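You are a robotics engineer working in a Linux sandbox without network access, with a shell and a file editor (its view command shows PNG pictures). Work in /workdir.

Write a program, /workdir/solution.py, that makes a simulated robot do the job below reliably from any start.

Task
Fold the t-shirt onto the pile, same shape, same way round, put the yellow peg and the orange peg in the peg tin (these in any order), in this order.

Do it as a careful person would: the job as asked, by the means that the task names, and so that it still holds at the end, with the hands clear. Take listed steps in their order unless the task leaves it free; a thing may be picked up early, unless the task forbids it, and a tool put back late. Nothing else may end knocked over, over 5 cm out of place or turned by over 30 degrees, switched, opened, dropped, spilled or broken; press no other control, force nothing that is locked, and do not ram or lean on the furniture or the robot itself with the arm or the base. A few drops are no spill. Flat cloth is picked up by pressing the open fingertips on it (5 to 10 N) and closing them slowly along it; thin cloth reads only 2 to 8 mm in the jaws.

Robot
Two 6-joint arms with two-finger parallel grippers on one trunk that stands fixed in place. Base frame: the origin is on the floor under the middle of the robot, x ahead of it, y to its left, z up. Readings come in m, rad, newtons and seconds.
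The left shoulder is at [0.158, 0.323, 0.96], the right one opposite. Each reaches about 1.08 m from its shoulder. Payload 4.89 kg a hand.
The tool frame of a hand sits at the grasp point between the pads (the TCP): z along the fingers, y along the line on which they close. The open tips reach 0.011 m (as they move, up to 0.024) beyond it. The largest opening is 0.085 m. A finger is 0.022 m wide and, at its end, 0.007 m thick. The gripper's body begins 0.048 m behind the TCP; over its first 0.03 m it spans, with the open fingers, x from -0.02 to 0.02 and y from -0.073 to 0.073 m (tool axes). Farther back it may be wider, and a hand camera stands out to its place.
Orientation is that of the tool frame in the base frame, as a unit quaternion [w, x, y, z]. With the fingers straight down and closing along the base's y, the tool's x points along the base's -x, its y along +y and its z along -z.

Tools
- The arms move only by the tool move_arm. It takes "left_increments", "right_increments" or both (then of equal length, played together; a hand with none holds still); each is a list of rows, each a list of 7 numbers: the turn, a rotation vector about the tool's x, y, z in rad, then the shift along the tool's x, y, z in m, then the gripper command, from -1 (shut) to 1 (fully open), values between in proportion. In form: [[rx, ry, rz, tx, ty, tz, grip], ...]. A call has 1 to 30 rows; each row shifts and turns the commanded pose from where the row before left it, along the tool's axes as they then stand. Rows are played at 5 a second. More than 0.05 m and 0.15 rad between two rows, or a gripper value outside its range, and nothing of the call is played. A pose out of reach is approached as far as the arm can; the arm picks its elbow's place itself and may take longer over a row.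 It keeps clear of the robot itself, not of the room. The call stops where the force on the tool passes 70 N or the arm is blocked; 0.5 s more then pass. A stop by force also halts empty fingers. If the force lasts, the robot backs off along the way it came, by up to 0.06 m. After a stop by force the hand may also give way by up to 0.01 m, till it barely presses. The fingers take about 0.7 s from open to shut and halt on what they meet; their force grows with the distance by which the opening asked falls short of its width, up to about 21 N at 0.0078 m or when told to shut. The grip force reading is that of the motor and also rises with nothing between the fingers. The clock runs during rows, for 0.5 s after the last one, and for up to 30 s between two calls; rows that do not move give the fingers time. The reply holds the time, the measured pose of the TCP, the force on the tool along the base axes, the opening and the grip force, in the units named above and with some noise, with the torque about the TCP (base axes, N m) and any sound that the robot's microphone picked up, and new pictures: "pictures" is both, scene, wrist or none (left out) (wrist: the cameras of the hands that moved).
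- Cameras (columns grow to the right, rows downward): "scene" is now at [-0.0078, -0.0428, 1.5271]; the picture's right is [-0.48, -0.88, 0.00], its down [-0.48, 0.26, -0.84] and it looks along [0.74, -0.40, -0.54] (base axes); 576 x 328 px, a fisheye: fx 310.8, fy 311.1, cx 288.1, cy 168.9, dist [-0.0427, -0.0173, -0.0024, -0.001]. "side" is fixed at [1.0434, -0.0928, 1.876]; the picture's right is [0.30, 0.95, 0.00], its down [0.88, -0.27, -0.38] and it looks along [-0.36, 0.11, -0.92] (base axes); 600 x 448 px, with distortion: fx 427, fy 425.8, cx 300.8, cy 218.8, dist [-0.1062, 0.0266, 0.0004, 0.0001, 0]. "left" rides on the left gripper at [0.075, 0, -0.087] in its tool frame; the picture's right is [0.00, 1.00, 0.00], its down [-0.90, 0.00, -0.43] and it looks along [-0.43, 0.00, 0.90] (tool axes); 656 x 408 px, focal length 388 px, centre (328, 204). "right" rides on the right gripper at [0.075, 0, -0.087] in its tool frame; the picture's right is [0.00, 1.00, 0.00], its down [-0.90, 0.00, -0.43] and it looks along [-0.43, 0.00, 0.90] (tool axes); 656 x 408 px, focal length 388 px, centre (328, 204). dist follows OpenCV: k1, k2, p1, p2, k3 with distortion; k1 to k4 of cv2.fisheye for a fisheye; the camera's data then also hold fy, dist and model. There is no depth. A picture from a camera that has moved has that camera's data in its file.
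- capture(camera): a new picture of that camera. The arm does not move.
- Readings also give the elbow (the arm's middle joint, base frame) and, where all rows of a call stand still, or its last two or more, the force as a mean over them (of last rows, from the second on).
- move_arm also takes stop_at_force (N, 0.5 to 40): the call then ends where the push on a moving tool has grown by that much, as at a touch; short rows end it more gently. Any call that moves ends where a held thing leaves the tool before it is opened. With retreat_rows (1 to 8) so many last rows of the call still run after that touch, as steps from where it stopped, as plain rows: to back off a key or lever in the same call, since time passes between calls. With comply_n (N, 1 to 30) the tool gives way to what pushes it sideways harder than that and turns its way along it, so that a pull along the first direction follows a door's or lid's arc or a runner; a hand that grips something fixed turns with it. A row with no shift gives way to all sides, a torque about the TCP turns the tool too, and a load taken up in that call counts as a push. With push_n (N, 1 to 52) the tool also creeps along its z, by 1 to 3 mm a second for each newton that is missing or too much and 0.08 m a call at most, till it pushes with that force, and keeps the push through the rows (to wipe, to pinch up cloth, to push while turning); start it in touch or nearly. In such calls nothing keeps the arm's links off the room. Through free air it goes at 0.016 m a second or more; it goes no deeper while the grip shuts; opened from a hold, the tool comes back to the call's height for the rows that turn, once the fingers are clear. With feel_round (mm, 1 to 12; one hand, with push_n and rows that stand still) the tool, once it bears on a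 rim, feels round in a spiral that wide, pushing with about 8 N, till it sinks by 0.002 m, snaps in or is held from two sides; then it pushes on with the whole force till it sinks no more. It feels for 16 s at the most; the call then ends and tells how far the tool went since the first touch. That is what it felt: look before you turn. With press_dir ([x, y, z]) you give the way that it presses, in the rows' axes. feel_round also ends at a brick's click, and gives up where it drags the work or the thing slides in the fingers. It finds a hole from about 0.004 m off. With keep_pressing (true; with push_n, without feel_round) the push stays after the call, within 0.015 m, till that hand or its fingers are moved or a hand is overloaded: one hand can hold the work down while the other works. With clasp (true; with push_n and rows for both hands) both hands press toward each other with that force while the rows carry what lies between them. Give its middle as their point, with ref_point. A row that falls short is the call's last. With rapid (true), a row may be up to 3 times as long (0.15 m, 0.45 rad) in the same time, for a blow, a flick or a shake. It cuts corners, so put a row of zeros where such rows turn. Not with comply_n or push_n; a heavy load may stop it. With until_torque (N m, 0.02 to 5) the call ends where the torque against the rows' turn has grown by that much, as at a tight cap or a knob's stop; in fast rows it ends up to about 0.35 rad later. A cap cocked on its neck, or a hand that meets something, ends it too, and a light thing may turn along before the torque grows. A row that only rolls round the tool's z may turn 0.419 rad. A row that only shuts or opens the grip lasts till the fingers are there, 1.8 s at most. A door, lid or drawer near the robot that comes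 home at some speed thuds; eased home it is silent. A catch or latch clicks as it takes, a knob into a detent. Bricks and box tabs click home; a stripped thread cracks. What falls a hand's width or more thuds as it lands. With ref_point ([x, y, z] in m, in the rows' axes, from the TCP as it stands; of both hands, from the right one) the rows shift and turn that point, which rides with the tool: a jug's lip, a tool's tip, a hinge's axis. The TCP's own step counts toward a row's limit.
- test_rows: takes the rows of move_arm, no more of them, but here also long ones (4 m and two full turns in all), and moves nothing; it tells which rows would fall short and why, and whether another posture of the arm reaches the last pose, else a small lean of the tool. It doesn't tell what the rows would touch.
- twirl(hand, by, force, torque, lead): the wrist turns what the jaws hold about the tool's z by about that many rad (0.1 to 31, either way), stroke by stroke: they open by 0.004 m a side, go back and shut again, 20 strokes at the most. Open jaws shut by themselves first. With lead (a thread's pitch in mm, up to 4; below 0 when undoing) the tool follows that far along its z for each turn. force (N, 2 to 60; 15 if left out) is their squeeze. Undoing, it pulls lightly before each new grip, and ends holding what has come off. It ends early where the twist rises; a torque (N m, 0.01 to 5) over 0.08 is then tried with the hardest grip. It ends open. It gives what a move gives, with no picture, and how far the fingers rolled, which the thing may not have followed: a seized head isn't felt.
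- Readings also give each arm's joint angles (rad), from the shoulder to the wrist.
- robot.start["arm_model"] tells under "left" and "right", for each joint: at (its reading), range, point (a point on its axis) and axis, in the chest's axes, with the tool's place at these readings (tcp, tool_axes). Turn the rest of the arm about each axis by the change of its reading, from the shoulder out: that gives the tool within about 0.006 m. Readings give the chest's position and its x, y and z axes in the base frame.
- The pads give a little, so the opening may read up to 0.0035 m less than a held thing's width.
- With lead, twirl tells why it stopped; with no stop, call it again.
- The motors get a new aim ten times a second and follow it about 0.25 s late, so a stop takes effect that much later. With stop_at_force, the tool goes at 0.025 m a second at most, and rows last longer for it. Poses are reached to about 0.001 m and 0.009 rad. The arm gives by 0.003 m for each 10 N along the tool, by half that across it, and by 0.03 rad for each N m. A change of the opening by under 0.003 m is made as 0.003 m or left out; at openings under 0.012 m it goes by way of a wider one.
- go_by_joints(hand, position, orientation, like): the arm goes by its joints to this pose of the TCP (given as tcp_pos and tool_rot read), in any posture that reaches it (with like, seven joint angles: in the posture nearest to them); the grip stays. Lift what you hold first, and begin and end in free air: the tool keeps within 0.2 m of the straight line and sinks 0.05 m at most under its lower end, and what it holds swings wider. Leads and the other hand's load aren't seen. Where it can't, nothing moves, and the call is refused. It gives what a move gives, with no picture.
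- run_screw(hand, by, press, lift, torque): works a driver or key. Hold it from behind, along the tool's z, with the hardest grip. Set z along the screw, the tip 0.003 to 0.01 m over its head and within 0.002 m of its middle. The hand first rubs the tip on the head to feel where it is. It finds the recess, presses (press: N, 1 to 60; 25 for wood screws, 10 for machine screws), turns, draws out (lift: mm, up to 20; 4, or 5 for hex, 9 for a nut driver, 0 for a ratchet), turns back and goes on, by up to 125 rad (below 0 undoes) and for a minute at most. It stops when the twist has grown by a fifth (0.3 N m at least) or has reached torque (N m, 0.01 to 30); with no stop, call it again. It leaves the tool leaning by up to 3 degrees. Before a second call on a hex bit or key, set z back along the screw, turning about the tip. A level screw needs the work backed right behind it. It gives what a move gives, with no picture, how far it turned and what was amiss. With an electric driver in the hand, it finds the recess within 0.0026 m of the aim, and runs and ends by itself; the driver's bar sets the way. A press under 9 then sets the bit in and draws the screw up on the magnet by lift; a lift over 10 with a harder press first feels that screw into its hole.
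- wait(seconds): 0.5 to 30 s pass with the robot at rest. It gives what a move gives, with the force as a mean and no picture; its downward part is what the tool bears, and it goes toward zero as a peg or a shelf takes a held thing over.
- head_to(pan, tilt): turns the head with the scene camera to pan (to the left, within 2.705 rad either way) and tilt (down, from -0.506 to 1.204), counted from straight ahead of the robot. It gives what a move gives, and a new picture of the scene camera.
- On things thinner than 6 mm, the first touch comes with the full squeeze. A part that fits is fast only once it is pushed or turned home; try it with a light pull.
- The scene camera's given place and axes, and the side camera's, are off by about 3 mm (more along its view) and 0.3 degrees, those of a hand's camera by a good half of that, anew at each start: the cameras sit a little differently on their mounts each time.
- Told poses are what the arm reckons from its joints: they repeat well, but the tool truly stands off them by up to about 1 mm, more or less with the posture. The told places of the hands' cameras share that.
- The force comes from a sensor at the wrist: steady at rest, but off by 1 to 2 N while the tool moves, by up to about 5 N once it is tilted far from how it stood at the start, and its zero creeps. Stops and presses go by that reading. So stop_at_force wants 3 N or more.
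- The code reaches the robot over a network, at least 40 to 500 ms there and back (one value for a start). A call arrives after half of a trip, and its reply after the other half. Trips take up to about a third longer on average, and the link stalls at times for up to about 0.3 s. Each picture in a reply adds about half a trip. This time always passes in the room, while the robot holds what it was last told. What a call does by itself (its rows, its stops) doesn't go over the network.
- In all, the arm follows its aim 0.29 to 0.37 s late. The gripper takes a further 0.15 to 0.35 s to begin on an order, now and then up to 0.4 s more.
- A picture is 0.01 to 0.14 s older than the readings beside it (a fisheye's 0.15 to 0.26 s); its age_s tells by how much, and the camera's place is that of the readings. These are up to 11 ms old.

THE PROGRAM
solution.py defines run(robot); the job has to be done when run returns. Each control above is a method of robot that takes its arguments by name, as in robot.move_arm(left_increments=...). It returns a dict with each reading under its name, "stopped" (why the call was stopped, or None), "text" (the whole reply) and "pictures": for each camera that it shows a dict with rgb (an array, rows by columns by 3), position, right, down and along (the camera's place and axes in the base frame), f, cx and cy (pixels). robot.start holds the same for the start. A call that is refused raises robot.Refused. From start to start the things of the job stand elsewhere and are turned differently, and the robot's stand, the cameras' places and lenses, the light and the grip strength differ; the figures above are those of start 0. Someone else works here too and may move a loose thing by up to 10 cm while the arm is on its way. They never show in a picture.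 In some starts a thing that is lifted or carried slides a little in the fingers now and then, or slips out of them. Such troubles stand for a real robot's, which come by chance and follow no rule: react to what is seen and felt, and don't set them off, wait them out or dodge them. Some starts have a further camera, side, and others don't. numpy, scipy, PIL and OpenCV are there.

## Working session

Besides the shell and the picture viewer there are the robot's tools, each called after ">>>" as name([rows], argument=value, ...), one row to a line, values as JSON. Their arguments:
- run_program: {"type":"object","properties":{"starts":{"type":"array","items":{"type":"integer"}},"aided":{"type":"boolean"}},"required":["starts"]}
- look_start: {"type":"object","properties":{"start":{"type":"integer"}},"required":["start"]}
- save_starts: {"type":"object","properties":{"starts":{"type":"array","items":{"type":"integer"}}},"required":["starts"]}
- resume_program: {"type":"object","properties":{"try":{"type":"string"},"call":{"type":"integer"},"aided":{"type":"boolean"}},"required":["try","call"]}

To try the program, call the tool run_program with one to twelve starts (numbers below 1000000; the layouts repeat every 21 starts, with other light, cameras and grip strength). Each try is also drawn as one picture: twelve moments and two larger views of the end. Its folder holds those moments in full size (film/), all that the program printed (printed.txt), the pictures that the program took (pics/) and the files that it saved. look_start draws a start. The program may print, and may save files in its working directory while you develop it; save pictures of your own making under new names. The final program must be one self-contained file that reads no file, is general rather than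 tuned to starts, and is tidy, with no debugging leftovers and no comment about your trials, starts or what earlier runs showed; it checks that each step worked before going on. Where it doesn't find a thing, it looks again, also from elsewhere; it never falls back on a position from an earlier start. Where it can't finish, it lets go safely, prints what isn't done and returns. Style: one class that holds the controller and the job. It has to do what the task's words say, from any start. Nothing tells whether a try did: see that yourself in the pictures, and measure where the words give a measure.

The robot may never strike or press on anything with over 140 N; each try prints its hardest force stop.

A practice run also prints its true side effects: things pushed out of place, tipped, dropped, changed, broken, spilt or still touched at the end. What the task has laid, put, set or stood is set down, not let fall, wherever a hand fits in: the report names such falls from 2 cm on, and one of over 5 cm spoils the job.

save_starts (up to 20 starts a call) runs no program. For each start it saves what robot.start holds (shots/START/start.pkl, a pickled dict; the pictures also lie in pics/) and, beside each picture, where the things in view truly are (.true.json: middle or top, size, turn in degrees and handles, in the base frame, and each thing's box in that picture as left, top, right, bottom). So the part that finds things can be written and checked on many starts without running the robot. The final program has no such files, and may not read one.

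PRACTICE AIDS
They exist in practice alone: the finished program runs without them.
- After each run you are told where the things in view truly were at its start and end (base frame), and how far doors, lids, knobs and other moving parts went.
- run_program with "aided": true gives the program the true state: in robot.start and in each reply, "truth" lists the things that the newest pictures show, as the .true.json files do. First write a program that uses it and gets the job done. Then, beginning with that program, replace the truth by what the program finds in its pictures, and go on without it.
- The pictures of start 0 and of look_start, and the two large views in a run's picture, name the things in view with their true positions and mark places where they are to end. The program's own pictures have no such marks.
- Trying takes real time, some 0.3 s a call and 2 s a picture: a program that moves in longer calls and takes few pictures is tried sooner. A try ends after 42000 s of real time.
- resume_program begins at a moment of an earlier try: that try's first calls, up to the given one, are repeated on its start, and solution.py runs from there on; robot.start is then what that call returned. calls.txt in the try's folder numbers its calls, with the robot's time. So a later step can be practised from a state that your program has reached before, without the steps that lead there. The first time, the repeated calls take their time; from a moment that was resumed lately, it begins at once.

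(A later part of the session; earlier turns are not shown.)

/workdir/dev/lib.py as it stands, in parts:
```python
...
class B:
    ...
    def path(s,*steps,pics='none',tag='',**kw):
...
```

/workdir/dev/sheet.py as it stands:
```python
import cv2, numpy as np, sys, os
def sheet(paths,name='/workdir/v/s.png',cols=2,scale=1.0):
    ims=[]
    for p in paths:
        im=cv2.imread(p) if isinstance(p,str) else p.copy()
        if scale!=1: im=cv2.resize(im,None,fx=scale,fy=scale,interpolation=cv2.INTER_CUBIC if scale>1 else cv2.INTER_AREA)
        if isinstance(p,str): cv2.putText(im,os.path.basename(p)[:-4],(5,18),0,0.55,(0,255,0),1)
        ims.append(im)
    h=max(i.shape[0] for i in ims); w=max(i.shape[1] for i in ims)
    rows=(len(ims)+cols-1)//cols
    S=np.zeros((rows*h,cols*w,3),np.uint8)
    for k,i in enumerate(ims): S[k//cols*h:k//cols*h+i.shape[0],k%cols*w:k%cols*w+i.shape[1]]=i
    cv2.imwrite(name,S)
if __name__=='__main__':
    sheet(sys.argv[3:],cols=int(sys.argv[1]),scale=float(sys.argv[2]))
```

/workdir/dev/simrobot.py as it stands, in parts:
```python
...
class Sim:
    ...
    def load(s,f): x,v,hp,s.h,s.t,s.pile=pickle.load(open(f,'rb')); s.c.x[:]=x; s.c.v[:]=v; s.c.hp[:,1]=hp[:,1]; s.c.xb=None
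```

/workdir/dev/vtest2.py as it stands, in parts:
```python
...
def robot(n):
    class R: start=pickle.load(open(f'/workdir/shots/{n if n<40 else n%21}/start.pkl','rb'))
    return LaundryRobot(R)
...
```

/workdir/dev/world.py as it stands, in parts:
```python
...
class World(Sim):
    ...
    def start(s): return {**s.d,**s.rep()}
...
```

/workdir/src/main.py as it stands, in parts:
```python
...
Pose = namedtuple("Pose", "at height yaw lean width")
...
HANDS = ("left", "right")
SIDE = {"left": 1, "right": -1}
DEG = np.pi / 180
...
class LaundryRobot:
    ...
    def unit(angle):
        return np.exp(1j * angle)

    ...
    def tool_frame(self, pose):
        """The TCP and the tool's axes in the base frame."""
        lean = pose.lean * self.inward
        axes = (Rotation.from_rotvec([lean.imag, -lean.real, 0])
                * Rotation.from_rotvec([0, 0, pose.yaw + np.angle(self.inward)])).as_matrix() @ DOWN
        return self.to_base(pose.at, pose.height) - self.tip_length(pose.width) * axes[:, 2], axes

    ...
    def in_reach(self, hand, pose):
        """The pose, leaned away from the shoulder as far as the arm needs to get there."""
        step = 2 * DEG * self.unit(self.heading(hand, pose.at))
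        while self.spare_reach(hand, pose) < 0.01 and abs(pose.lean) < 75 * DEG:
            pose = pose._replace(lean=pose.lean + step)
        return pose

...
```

```bash
cd /workdir; cat > dev/arms.py <<'E'
import sys,pickle; sys.path[:0]=['/workdir/src','/workdir/dev']
import numpy as np
from main import *
def chain(L,hand,pose):
    """points of the arm: tip, tcp.., wrist3, wrist2, wrist1, elbow ; and joint6"""
    tcp,ax=L.tool_frame(pose); sh=np.add(L.robot.start['arm_model'][hand]['point'][0],L.robot.start['chest position']); z=ax[:,2]
    w3=tcp-0.242*z; w=w3-sh; pan=np.arctan2(w[1],w[0])+SIDE[hand]*np.arcsin(min(0.134/np.hypot(*w[:2]),1)); ac=np.array([-np.sin(pan),np.cos(pan),0]); fw=np.array([np.cos(pan),np.sin(pan),0])
    link=np.cross(z,ac); link/=np.linalg.norm(link); w2=w3-0.1*link; w1=w2+SIDE[hand]*0.134*ac; d=w1-sh; r,h=d@fw,d[2]; D=min(np.hypot(r,h),0.8165)
    a=np.arctan2(h,r)+np.arccos((0.425**2+D*D-0.392**2)/(2*0.425*D)); el=sh+0.425*(np.cos(a)*fw+[0,0,np.sin(a)])
    q6=np.arctan2(-link@ax[:,1],-link@ax[:,0]); cam=tcp+ax@[0.075,0,-0.087]
    return {'grip':(tcp-0.06*z,tcp-0.14*z,0.045),'w3':(tcp-0.14*z,w3-0.02*z,0.045),'w2':(w3,w2-0.02*link,0.045),'w1':(w2,w1+SIDE[hand]*0.02*ac,0.05),'fore':(w1,el,0.045),'cam':(cam,cam-0.02*z,0.025)},q6
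def clearance(L,poses):
    A,B=(chain(L,h,poses[h])[0] for h in HANDS); t=np.linspace(0,1,14)[:,None]; best=(9,)
    for a,(p,q,r) in A.items():
        for b,(u,v,s) in B.items():
            d=np.linalg.norm((p+(q-p)*t)[:,None]-(u+(v-u)*t)[None],axis=2).min()-r-s; best=min(best,(d,a,b))
    return best
def rob(n,edge):
    class R: start=pickle.load(open(f'/workdir/shots/{n}/start.pkl','rb'))
    L=LaundryRobot(R); L.origin=complex(edge); return L
if __name__=='__main__':
    for n,edge,l,r,z,lean,yaw,tag in ((21,.701,-0.044-0.086j,0.210-0.065j,.061,30,-84.8,'ok'),(21,.701,-0.047-0.064j,0.207-0.041j,.105,30,-84.8,'STOP'),(27,.716,-0.032-0.057j,0.223-0.060j,.062,30,-90,'ok'),(27,.716,-0.032-0.052j,0.224-0.057j,.07,30,-90,'STOP'),
        (34,.741,-0.021-0.214j,0.211-0.215j,.307,0,-90,'ok'),(34,.741,-0.022-0.174j,0.210-0.178j,.2,12,-90,'STOP'),(26,.697,-0.031-0.031j,0.222-0.048j,.133,30,-93.5,'ok')):
        L=rob(n,edge); P={h:L.in_reach(h,Pose(at,z,yaw*DEG+np.pi/2,lean*DEG*L.unit(yaw*DEG),0.03)) for h,at in (('left',l),('right',r))}
        print(n,tag,clearance(L,P),[f'{abs(p.lean)/DEG:.0f}' for p in P.values()])
E
python dev/arms.py; python dev/stage.py 010 see_spread 0,1 4 0.7 34 27
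```

```text
21 ok (np.float64(0.0020920310223446204), 'w3', 'w2') ['30', '29']
21 STOP (np.float64(-0.008857471763341729), 'w3', 'w2') ['30', '30']
27 ok (np.float64(-0.008274672942769637), 'w3', 'w2') ['30', '30']
27 STOP (np.float64(-0.010620450948736301), 'w3', 'w2') ['30', '30']
34 ok (np.float64(0.020301296670898486), 'w3', 'w2') ['16', '16']
34 STOP (np.float64(-0.019046296866603155), 'w3', 'w2') ['12', '15']
26 ok (np.float64(0.003053511002564069), 'w3', 'w2') ['30', '29']
```

View /workdir/v/s.png

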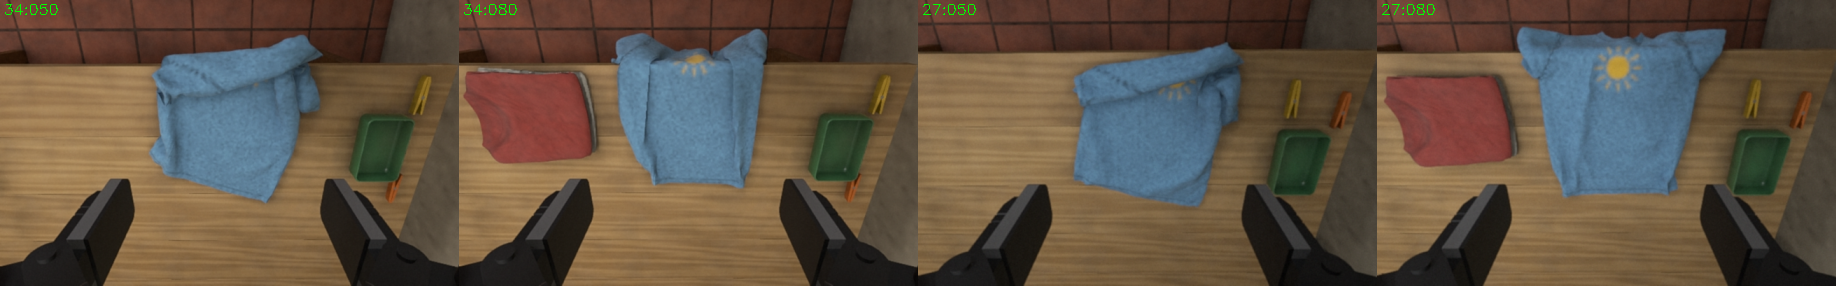

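```bash
cd /workdir; CROP=170,20,500,310 python dev/stage.py 010 see_spread 0,1 8 0.7; grep -h -E "move_arm lay_out" runs/010_start{34,27,22}/printed.txt | cut -c1-200; grep -h ">> table" runs/010*/printed.txt | cut -c1-60
```

```text
[36 79.1|982] move_arm lay_out<spread_shirt<spread_shirt 12 R l: -0.050+0.320j z0.445 F[ 1.2 -3.3  0.6] o0.0039 r: -0.053+0.059j z0.479 F[-0.6  0.1 -0.1] o0.0045
[37 82.1|1108] move_arm lay_out<spread_shirt<spread_shirt 10 R l: -0.006+0.317j z0.023 F[ 1.8 -2.2  1.3] o0.0039 r: 0.044+0.063j z0.025 F[-0.5 -0.6  0. ] o0.0045
[36 77.2|1073] move_arm lay_out<spread_shirt<spread_shirt 12 R l: -0.011+0.281j z0.444 F[-0.5 -0.2 -1.6] o0.0036 r: -0.011+0.020j z0.476 F[-0.8  1.6 -1.8] o0.0056
[37 81.3|1247] move_arm lay_out<spread_shirt<spread_shirt 10 R l: -0.005+0.278j z0.022 F[ 0.1  0.9 -1.7] o0.0036 r: 0.044+0.023j z0.022 F[-0.8  1.6 -1.2] o0.0052
[36 64.0|654] move_arm lay_out<spread_shirt<spread_shirt 11 R l: -0.001+0.160j z0.445 F[-1.4 -2.1  0.2] o0.0041 r: 0.000-0.099j z0.477 F[-0.4  3.5  0.2] o0.0041
[37 67.1|921] move_arm lay_out<spread_shirt<spread_shirt 12 R l: -0.005+0.157j z0.024 F[-0.5 -2.6 -0.8] o0.0041 r: 0.046-0.096j z0.024 F[-1.5  2.5  1.7] o0.0041
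[3 3.7|17] >> table (0.7009916633424769-0.005002500594138986
[3 4.0|18] >> table (0.5918904725076337-0.002730116849474139
[3 4.4|23] >> table (0.6011282709981715-0.002276176829768799
[3 4.7|23] >> table (0.7009614684436535+0.006240800146042024
[3 5.8|23] >> table (0.6966907038908242-0.005458749338786407
[3 4.8|22] >> table (0.7158391920799191-0.001892203226588686
[3 4.2|22] >> table (0.6511237004130068+0.000988517347118893
[3 3.6|18] >> table (0.6564124261970672-0.003801006133087134
[3 3.8|17] >> table (0.7413478208363409-0.001532878633804051
[3 4.9|24] >> table (0.5961532079162803-0.001317834149028716
[3 5.0|22] >> table (0.6506296620356787-0.005533550259718226
[3 4.2|18] >> table (0.6010048490299227-0.002511663134431508
```

View /workdir/v/s.png

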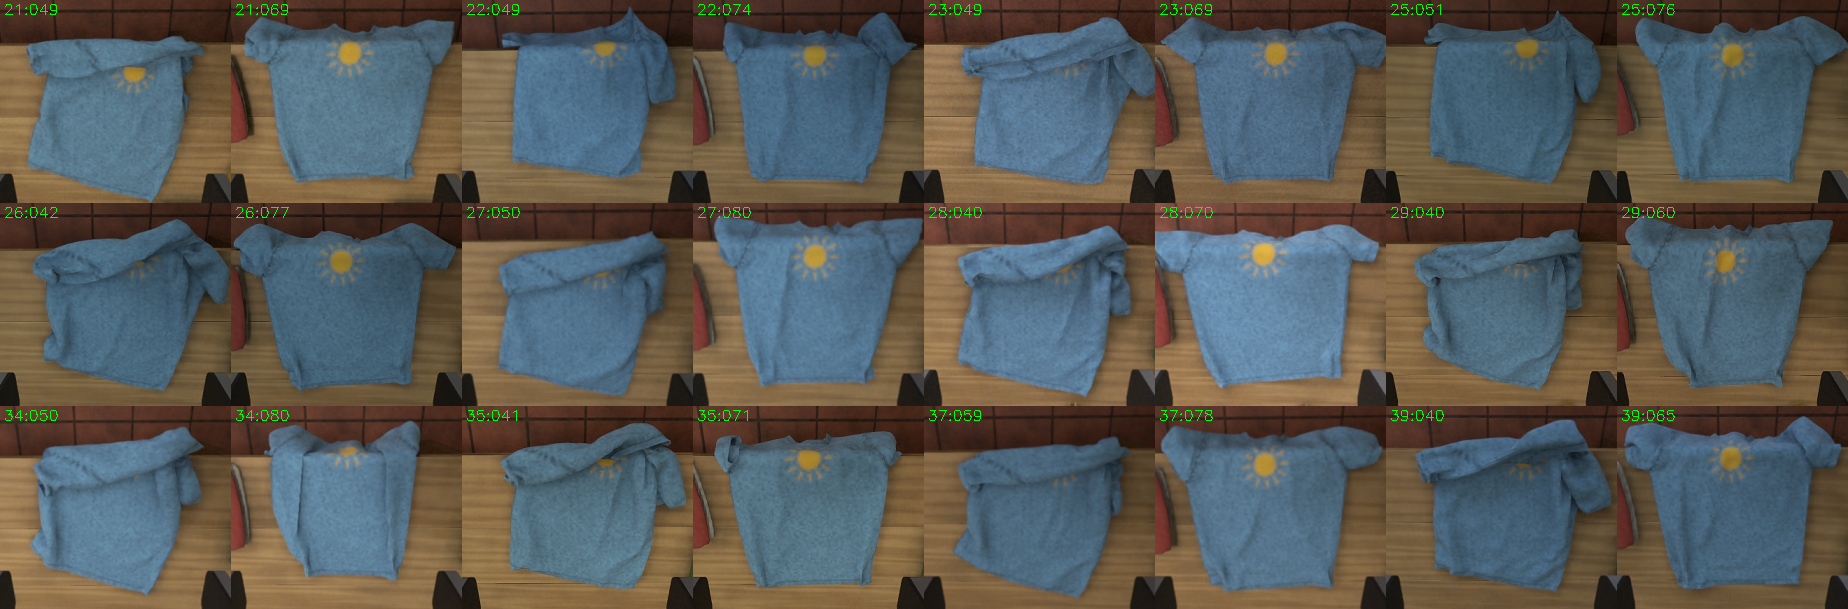

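```bash
cd /workdir; for n in 21 22 23 25 26 27 28 29 34 35 37 39; do echo -n "$n "; grep -E "move_arm straighten" runs/010_start$n/printed.txt | head -1| sed -E 's/.* l: /l: /'; done; python - <<'E'
import sys,glob,re; sys.path.insert(0,'dev')
from sheet import sheet; import cv2
ims=[]
for n in (34,29,28):
    L=[l for l in open(f'runs/010_start{n}/printed.txt') if l.startswith('[') and '>>' not in l]
    fs=sorted(glob.glob(f'runs/010_start{n}/pics/*_scene.png'))[3:]
    for f in fs[4:8]:
        im=cv2.imread(f)[10:260,130:400]; im=cv2.resize(im,None,fx=1.7,fy=1.7,interpolation=cv2.INTER_CUBIC); cv2.putText(im,f'{n} '+f[-13:],(3,14),0,0.5,(0,255,0),1); ims.append(im)
sheet(ims,cols=4)
E
```

```text
21 l: -0.049+0.243j z0.459 F[ 0.6 -0.3 -0.9] o0.0024 r: -0.052+0.019j z0.459 F[ 0.6  0.4 -0.3] o0.0036
22 l: -0.049+0.128j z0.460 F[ 0.1  0.1 -0.2] o0.0041 r: -0.049-0.068j z0.461 F[ 0.2  0.4 -0.6] o0.0032
23 l: -0.049+0.140j z0.460 F[ 0.1 -0.3 -0.4] o0.0036 r: -0.049-0.067j z0.459 F[-0.2 -0.3 -0.6] o0.0032
25 l: -0.050+0.216j z0.461 F[0.1 0.  0.4] o0.0028 r: -0.051+0.014j z0.461 F[0.3 0.4 0.6] o0.0037
26 l: -0.049+0.223j z0.459 F[-0.4  0.3 -0.9] o0.0032 r: -0.050+0.019j z0.461 F[0.1 1.1 0.2] o0.0036
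27 l: -0.051+0.257j z0.460 F[ 1.1  0.6 -0.6] o0.0032 r: -0.051+0.045j z0.460 F[-0.7  0.6 -0.4] o0.0043
28 l: -0.047+0.179j z0.462 F[-0.2  0.3 -0.6] o0.0036 r: -0.047-0.046j z0.457 F[ 0.2  0.2 -0.4] o0.0036
29 l: -0.049+0.163j z0.460 F[ 0.  0. -1.] o0.0036 r: -0.048-0.013j z0.463 F[ 0.7  0.4 -0.1] o0.0036
34 l: -0.050+0.275j z0.460 F[ 0.1 -0.4  0.2] o0.0027 r: -0.051+0.104j z0.462 F[-0.4 -0.3 -0.4] o0.0033
35 l: -0.050+0.131j z0.460 F[ 0.7  0.2 -0.6] o0.0023 r: -0.052-0.070j z0.460 F[0.4 0.5 0.1] o0.004
37 l: -0.049+0.174j z0.460 F[0.2 0.1 0. ] o0.0032 r: -0.051-0.034j z0.461 F[ 0.4  0.6 -0.4] o0.0044
39 l: -0.049+0.134j z0.460 F[-0.6  0.4 -0.6] o0.004 r: -0.051-0.064j z0.460 F[0.5 0.4 0.2] o0.0056
```

View /workdir/v/s.png

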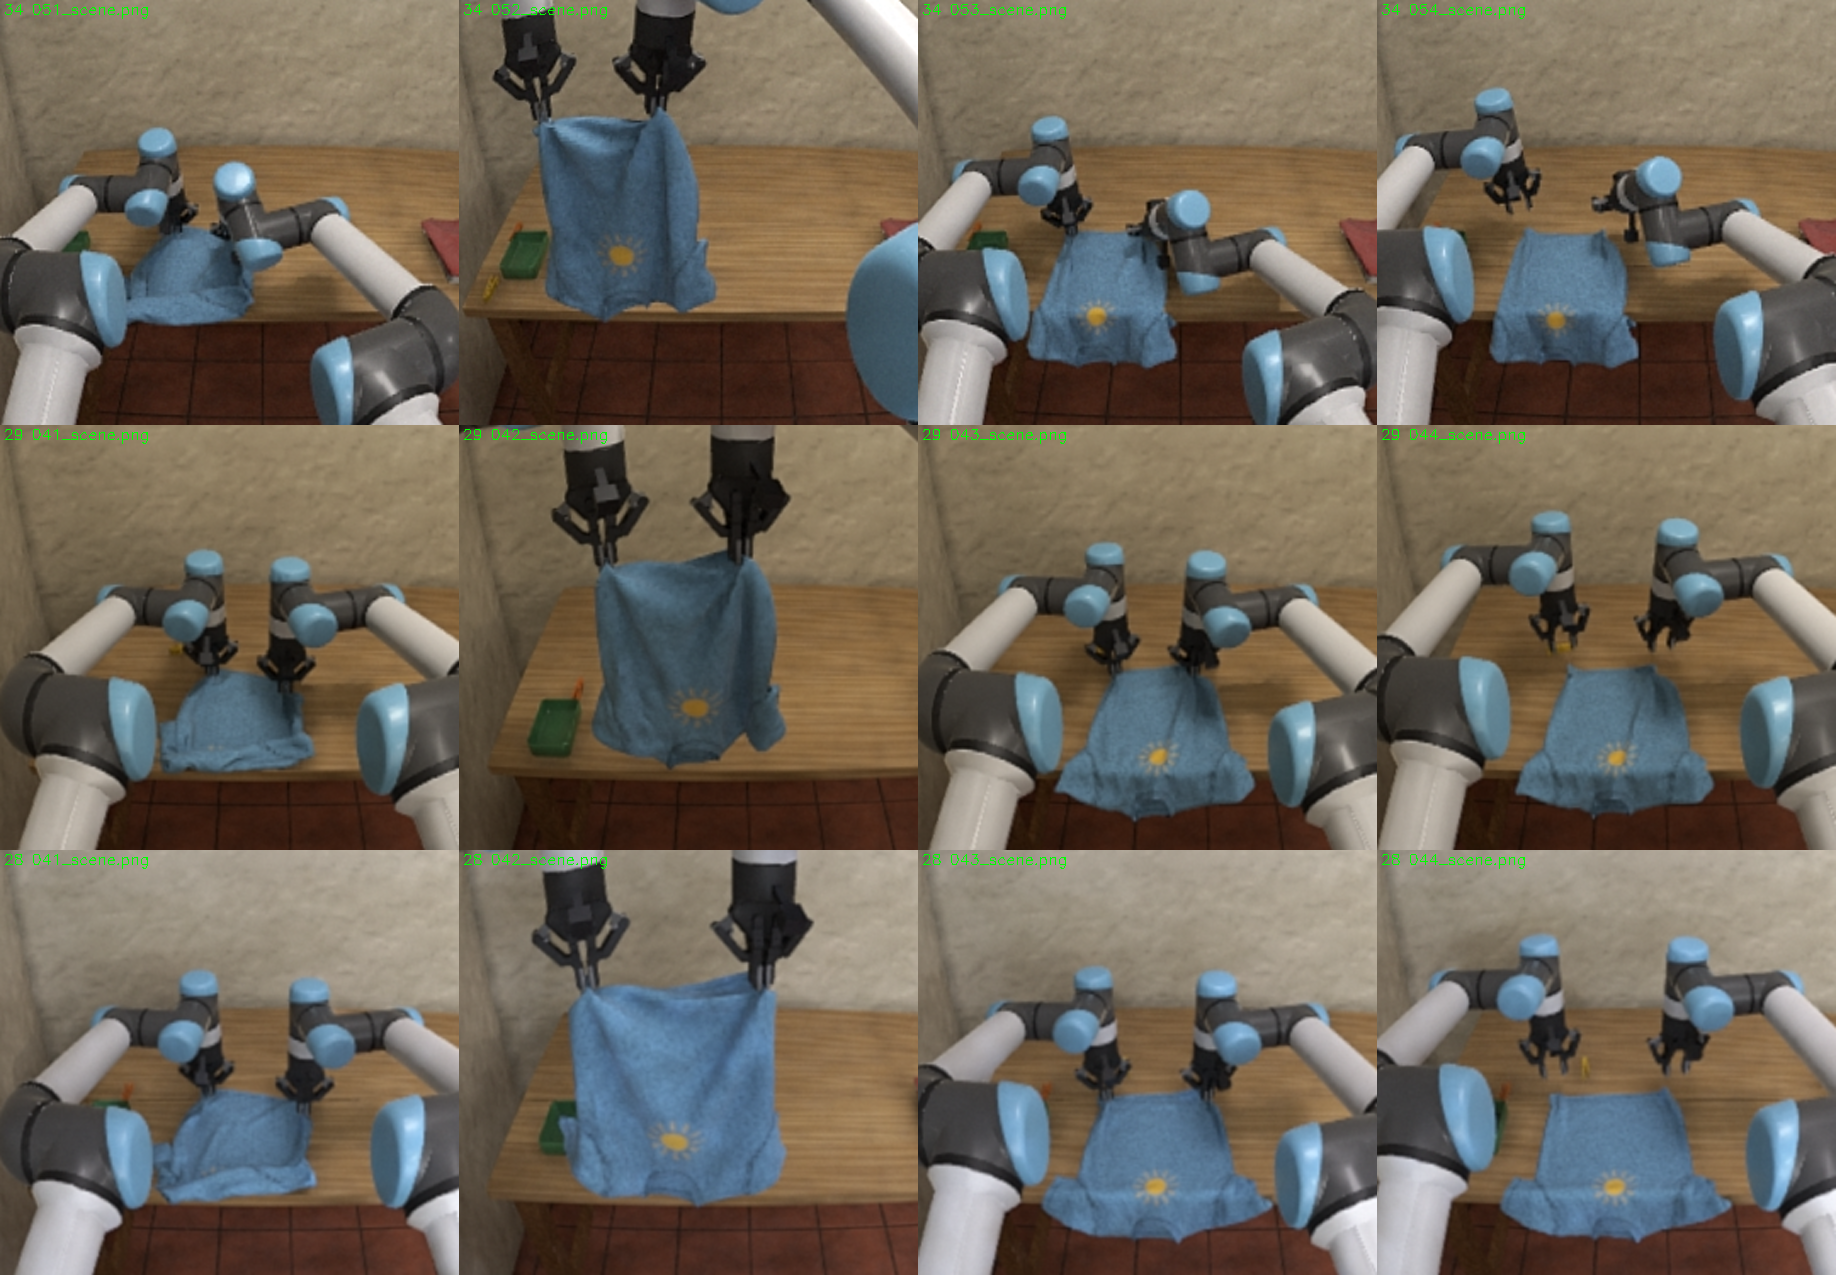

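```bash
cd /workdir; for n in 21 22 23 25 26 27 28 29 34 35 37 39; do grep -B1 -E "^   !" runs/010_start$n/printed.txt | grep -v -E "^--|meet the other" | grep -B1 "^   !" | cut -c1-210 | sed "s/^/$n /" | grep -v -E "touch<|stop_at_force|carry<" | head -12; done | cut -c1-200 | grep -v -E " --$" | head -60
```

```text
21    ! stopped in row 2 (right hand): the force on the tool changed by as much as was asked; the commanded pose now lies on the row's line, as far along as the tool got
22    ! stopped in row 2 (right hand): the force on the tool changed by as much as was asked; the commanded pose now lies on the row's line, as far along as the tool got
22    ! stopped in row 1 (left hand): the force on the tool changed by as much as was asked; the commanded pose now lies on the row's line, as far along as the tool got
22    ! left hand out of reach, approached as far as the arm can: row 11 (row 11: joint 6 at its end (1 is at the shoulder); short by 0.004 m and 0.017 rad)
22    ! left hand out of reach, approached as far as the arm can: row 1 (row 1: joint 6 at its end (1 is at the shoulder); short by 0.014 m and 0.087 rad)
22    ! stopped in row 1 (left hand): the force on the tool changed by as much as was asked; the commanded pose now lies on the row's line, as far along as the tool got
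22    ! stopped in row 1 (left hand): the force on the tool changed by as much as was asked; the commanded pose now lies on the row's line, as far along as the tool got
23    ! stopped in row 2 (right hand): the force on the tool changed by as much as was asked; the commanded pose now lies on the row's line, as far along as the tool got
23    ! stopped in row 1 (left hand): the force on the tool changed by as much as was asked; the commanded pose now lies on the row's line, as far along as the tool got
23    ! stopped in row 1 (left hand): the force on the tool changed by as much as was asked; the commanded pose now lies on the row's line, as far along as the tool got
25    ! stopped in row 2 (right hand): the force on the tool changed by as much as was asked; the commanded pose now lies on the row's line, as far along as the tool got
26    ! stopped in row 2 (right hand): the force on the tool changed by as much as was asked; the commanded pose now lies on the row's line, as far along as the tool got
26    ! stopped in row 1 (left hand): the force on the tool changed by as much as was asked; the commanded pose now lies on the row's line, as far along as the tool got
27    ! stopped in row 2 (right hand): the force on the tool changed by as much as was asked; the commanded pose now lies on the row's line, as far along as the tool got
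27    ! stopped in row 1 (left hand): the force on the tool changed by as much as was asked; the commanded pose now lies on the row's line, as far along as the tool got
28    ! stopped in row 2 (right hand): the force on the tool changed by as much as was asked; the commanded pose now lies on the row's line, as far along as the tool got
28    ! stopped in row 1 (left hand): the force on the tool changed by as much as was asked; the commanded pose now lies on the row's line, as far along as the tool got
29    ! stopped in row 2 (right hand): the force on the tool changed by as much as was asked; the commanded pose now lies on the row's line, as far along as the tool got
29 [60 134.8|3590] move_arm tuck<tuck<tuck_sides 13  l: 0.132-0.162j z0.147 F[ 0.6  1.1 -1.6] o0.0 r: 0.114-0.306j z0.187 F[-0.2  0.8 -0.2] o0.0036
29    ! stopped in row 5 (left hand): the held thing left the tool; the commanded pose is now the measured one
34    ! stopped in row 2 (right hand): the force on the tool changed by as much as was asked; the commanded pose now lies on the row's line, as far along as the tool got
34    ! stopped in row 1 (left hand): the force on the tool changed by as much as was asked; the commanded pose now lies on the row's line, as far along as the tool got
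34    ! stopped in row 1 (left hand): the force on the tool changed by as much as was asked; the commanded pose now lies on the row's line, as far along as the tool got
34 [74 166.1|2991] move_arm pinch<tuck<tuck 17 R l: 0.168-0.047j z0.047 F[ 1.5 -0.9  1.6] o0.0 r: 0.168-0.188j z0.048 F[-0.6 -0.4  3.6] o0.0072
34    ! stopped in row 14 (left hand): the held thing left the tool; the commanded pose is now the measured one
35    ! stopped in row 2 (right hand): the force on the tool changed by as much as was asked; the commanded pose now lies on the row's line, as far along as the tool got
35    ! stopped in row 1 (left hand): the force on the tool changed by as much as was asked; the commanded pose now lies on the row's line, as far along as the tool got
35    ! stopped in row 1 (left hand): the force on the tool changed by as much as was asked; the commanded pose now lies on the row's line, as far along as the tool got
37    ! stopped in row 2 (right hand): the force on the tool changed by as much as was asked; the commanded pose now lies on the row's line, as far along as the tool got
37    ! left hand out of reach, approached as far as the arm can: row 10 (row 10: joint 6 at its end (1 is at the shoulder); short by 0.011 m and 0.07 rad)
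37    ! left hand out of reach, approached as far as the arm can: row 1 (row 1: joint 6 at its end (1 is at the shoulder); short by 0.017 m and 0.105 rad)
37    ! stopped in row 1 (left hand): the force on the tool changed by as much as was asked; the commanded pose now lies on the row's line, as far along as the tool got
39    ! stopped in row 2 (right hand): the force on the tool changed by as much as was asked; the commanded pose now lies on the row's line, as far along as the tool got
39    ! stopped in row 1 (left hand): the force on the tool changed by as much as was asked; the commanded pose now lies on the row's line, as far along as the tool got
```

```bash
cd /workdir; for n in 22 37; do grep -B3 -A1 "joint 6" runs/010_start$n/printed.txt | cut -c1-170; done; grep -h -E "pinch<spread" runs/010*/printed.txt | sed -E 's/.* l: /l: /'; grep -h ">> survey pile" runs/010*/printed.txt | tr '\n' ' '
```

```text
[19 30.1|127] move_arm carry<slide_tin<make_room 7 R l: 0.063+0.099j z0.018 F[0.7 0.4 0.5] o0.0397
[20 32.8|137] move_arm carry<slide_tin<make_room 5  l: 0.063+0.099j z0.018 F[0.6 0.2 0.9] o0.0027
[21 35.7|149] move_arm carry<slide_tin<make_room 13  l: 0.096+0.334j z0.023 F[ 0.5  0.2 -1.4] o0.0027
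   ! left hand out of reach, approached as far as the arm can: row 11 (row 11: joint 6 at its end (1 is at the shoulder); short by 0.004 m and 0.017 rad)
[22 36.8|154] move_arm carry<slide_tin<make_room 2  l: 0.096+0.334j z0.023 F[ 0.8  0.5 -0.8] o0.0027
   ! left hand out of reach, approached as far as the arm can: row 1 (row 1: joint 6 at its end (1 is at the shoulder); short by 0.014 m and 0.087 rad)
[23 39.1|161] move_arm carry<slide_tin<make_room 6  l: 0.096+0.334j z0.090 F[ 0.1  0.1 -0.3] o0.04
[26 51.8|199] move_arm carry<slide_tin<make_room 8 R l: 0.047+0.170j z0.019 F[-0.1  0.2  0.3] o0.04
[27 54.2|206] move_arm carry<slide_tin<make_room 5  l: 0.047+0.170j z0.019 F[-0.2  0.3  0.2] o0.0028
[28 57.0|218] move_arm carry<slide_tin<make_room 12  l: 0.084+0.368j z0.023 F[-0.1  0.2 -0.7] o0.0028
   ! left hand out of reach, approached as far as the arm can: row 10 (row 10: joint 6 at its end (1 is at the shoulder); short by 0.011 m and 0.07 rad)
[29 57.9|222] move_arm carry<slide_tin<make_room 2  l: 0.084+0.368j z0.023 F[ 0.1 -0.1 -0.7] o0.0028
   ! left hand out of reach, approached as far as the arm can: row 1 (row 1: joint 6 at its end (1 is at the shoulder); short by 0.017 m and 0.105 rad)
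[30 60.4|230] move_arm carry<slide_tin<make_room 6  l: 0.084+0.368j z0.090 F[ 0.   0.6 -0.2] o0.04
l: 0.193-0.200j z0.008 F[ 0.1 -0.8  0.1] o0.0044 r: 0.249-0.423j z0.004 F[0.5 1.7 8.8] o0.006
l: 0.151-0.191j z0.003 F[0.2 1.4 2.4] o0.0041 r: 0.278-0.381j z0.004 F[0.4 2.3 8.2] o0.0043
l: 0.115-0.215j z0.003 F[ 0.  -0.1  3.6] o0.0053 r: 0.299-0.354j z0.003 F[-0.7  1.4  5.9] o0.0032
l: 0.127-0.054j z0.003 F[1.4 0.1 3.6] o0.0043 r: 0.274-0.230j z0.005 F[-0.3  1.3  6.8] o0.0043
l: 0.149-0.034j z0.002 F[0.6 0.1 5.8] o0.004 r: 0.289-0.217j z0.005 F[-0.1  2.   6.4] o0.0044
l: 0.169-0.109j z0.007 F[-1.1  0.  -1.2] o0.0036 r: 0.236-0.330j z0.003 F[0.8 1.3 7.2] o0.006
l: 0.222-0.120j z0.007 F[-0.8  0.1 -0.7] o0.0047 r: 0.240-0.351j z0.004 F[0.6 1.6 9.6] o0.004
l: 0.184-0.107j z0.004 F[ 1.2  0.3 -0.7] o0.004 r: 0.216-0.332j z0.004 F[0.2 2.1 7. ] o0.0061
l: 0.183-0.029j z0.006 F[ 3.2 -1.1  4.2] o0.0039 r: 0.294-0.231j z0.008 F[-0.7  1.4  5.1] o0.0045
l: 0.210-0.024j z0.003 F[ 1.2 -0.5  5. ] o0.0044 r: 0.243-0.248j z0.005 F[ 0.2  1.4 10.2] o0.004
l: 0.158-0.231j z0.006 F[-0.8  0.6  1.7] o0.0044 r: 0.280-0.429j z0.004 F[1.  1.7 7.7] o0.0048
l: 0.151-0.110j z0.002 F[ 0.5 -0.2  3.8] o0.0052 r: 0.274-0.303j z0.004 F[0.4 2.2 8.2] o0.0043
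[3 3.7|17] >> survey pile 0.239-0.573j  [3 4.0|18] >> survey pile 0.176-0.518j  [3 4.4|23] >> survey pile 0.239-0.552j  [3 4.7|23] >> survey pile 0.196-0.460j  [3 5.8|23] >> survey pile 0.210-0.467j  [3 4.8|22] >> survey pile 0.256-0.536j  [3 4.2|22] >> survey pile 0.244-0.542j  [3 3.6|18] >> survey pile 0.194-0.543j  [3 3.8|17] >> survey pile 0.193-0.472j  [3 4.9|24] >> survey pile 0.202-0.425j  [3 5.0|22] >> survey pile 0.204-0.563j  [3 4.2|18] >> survey pile 0.259-0.474j  
```

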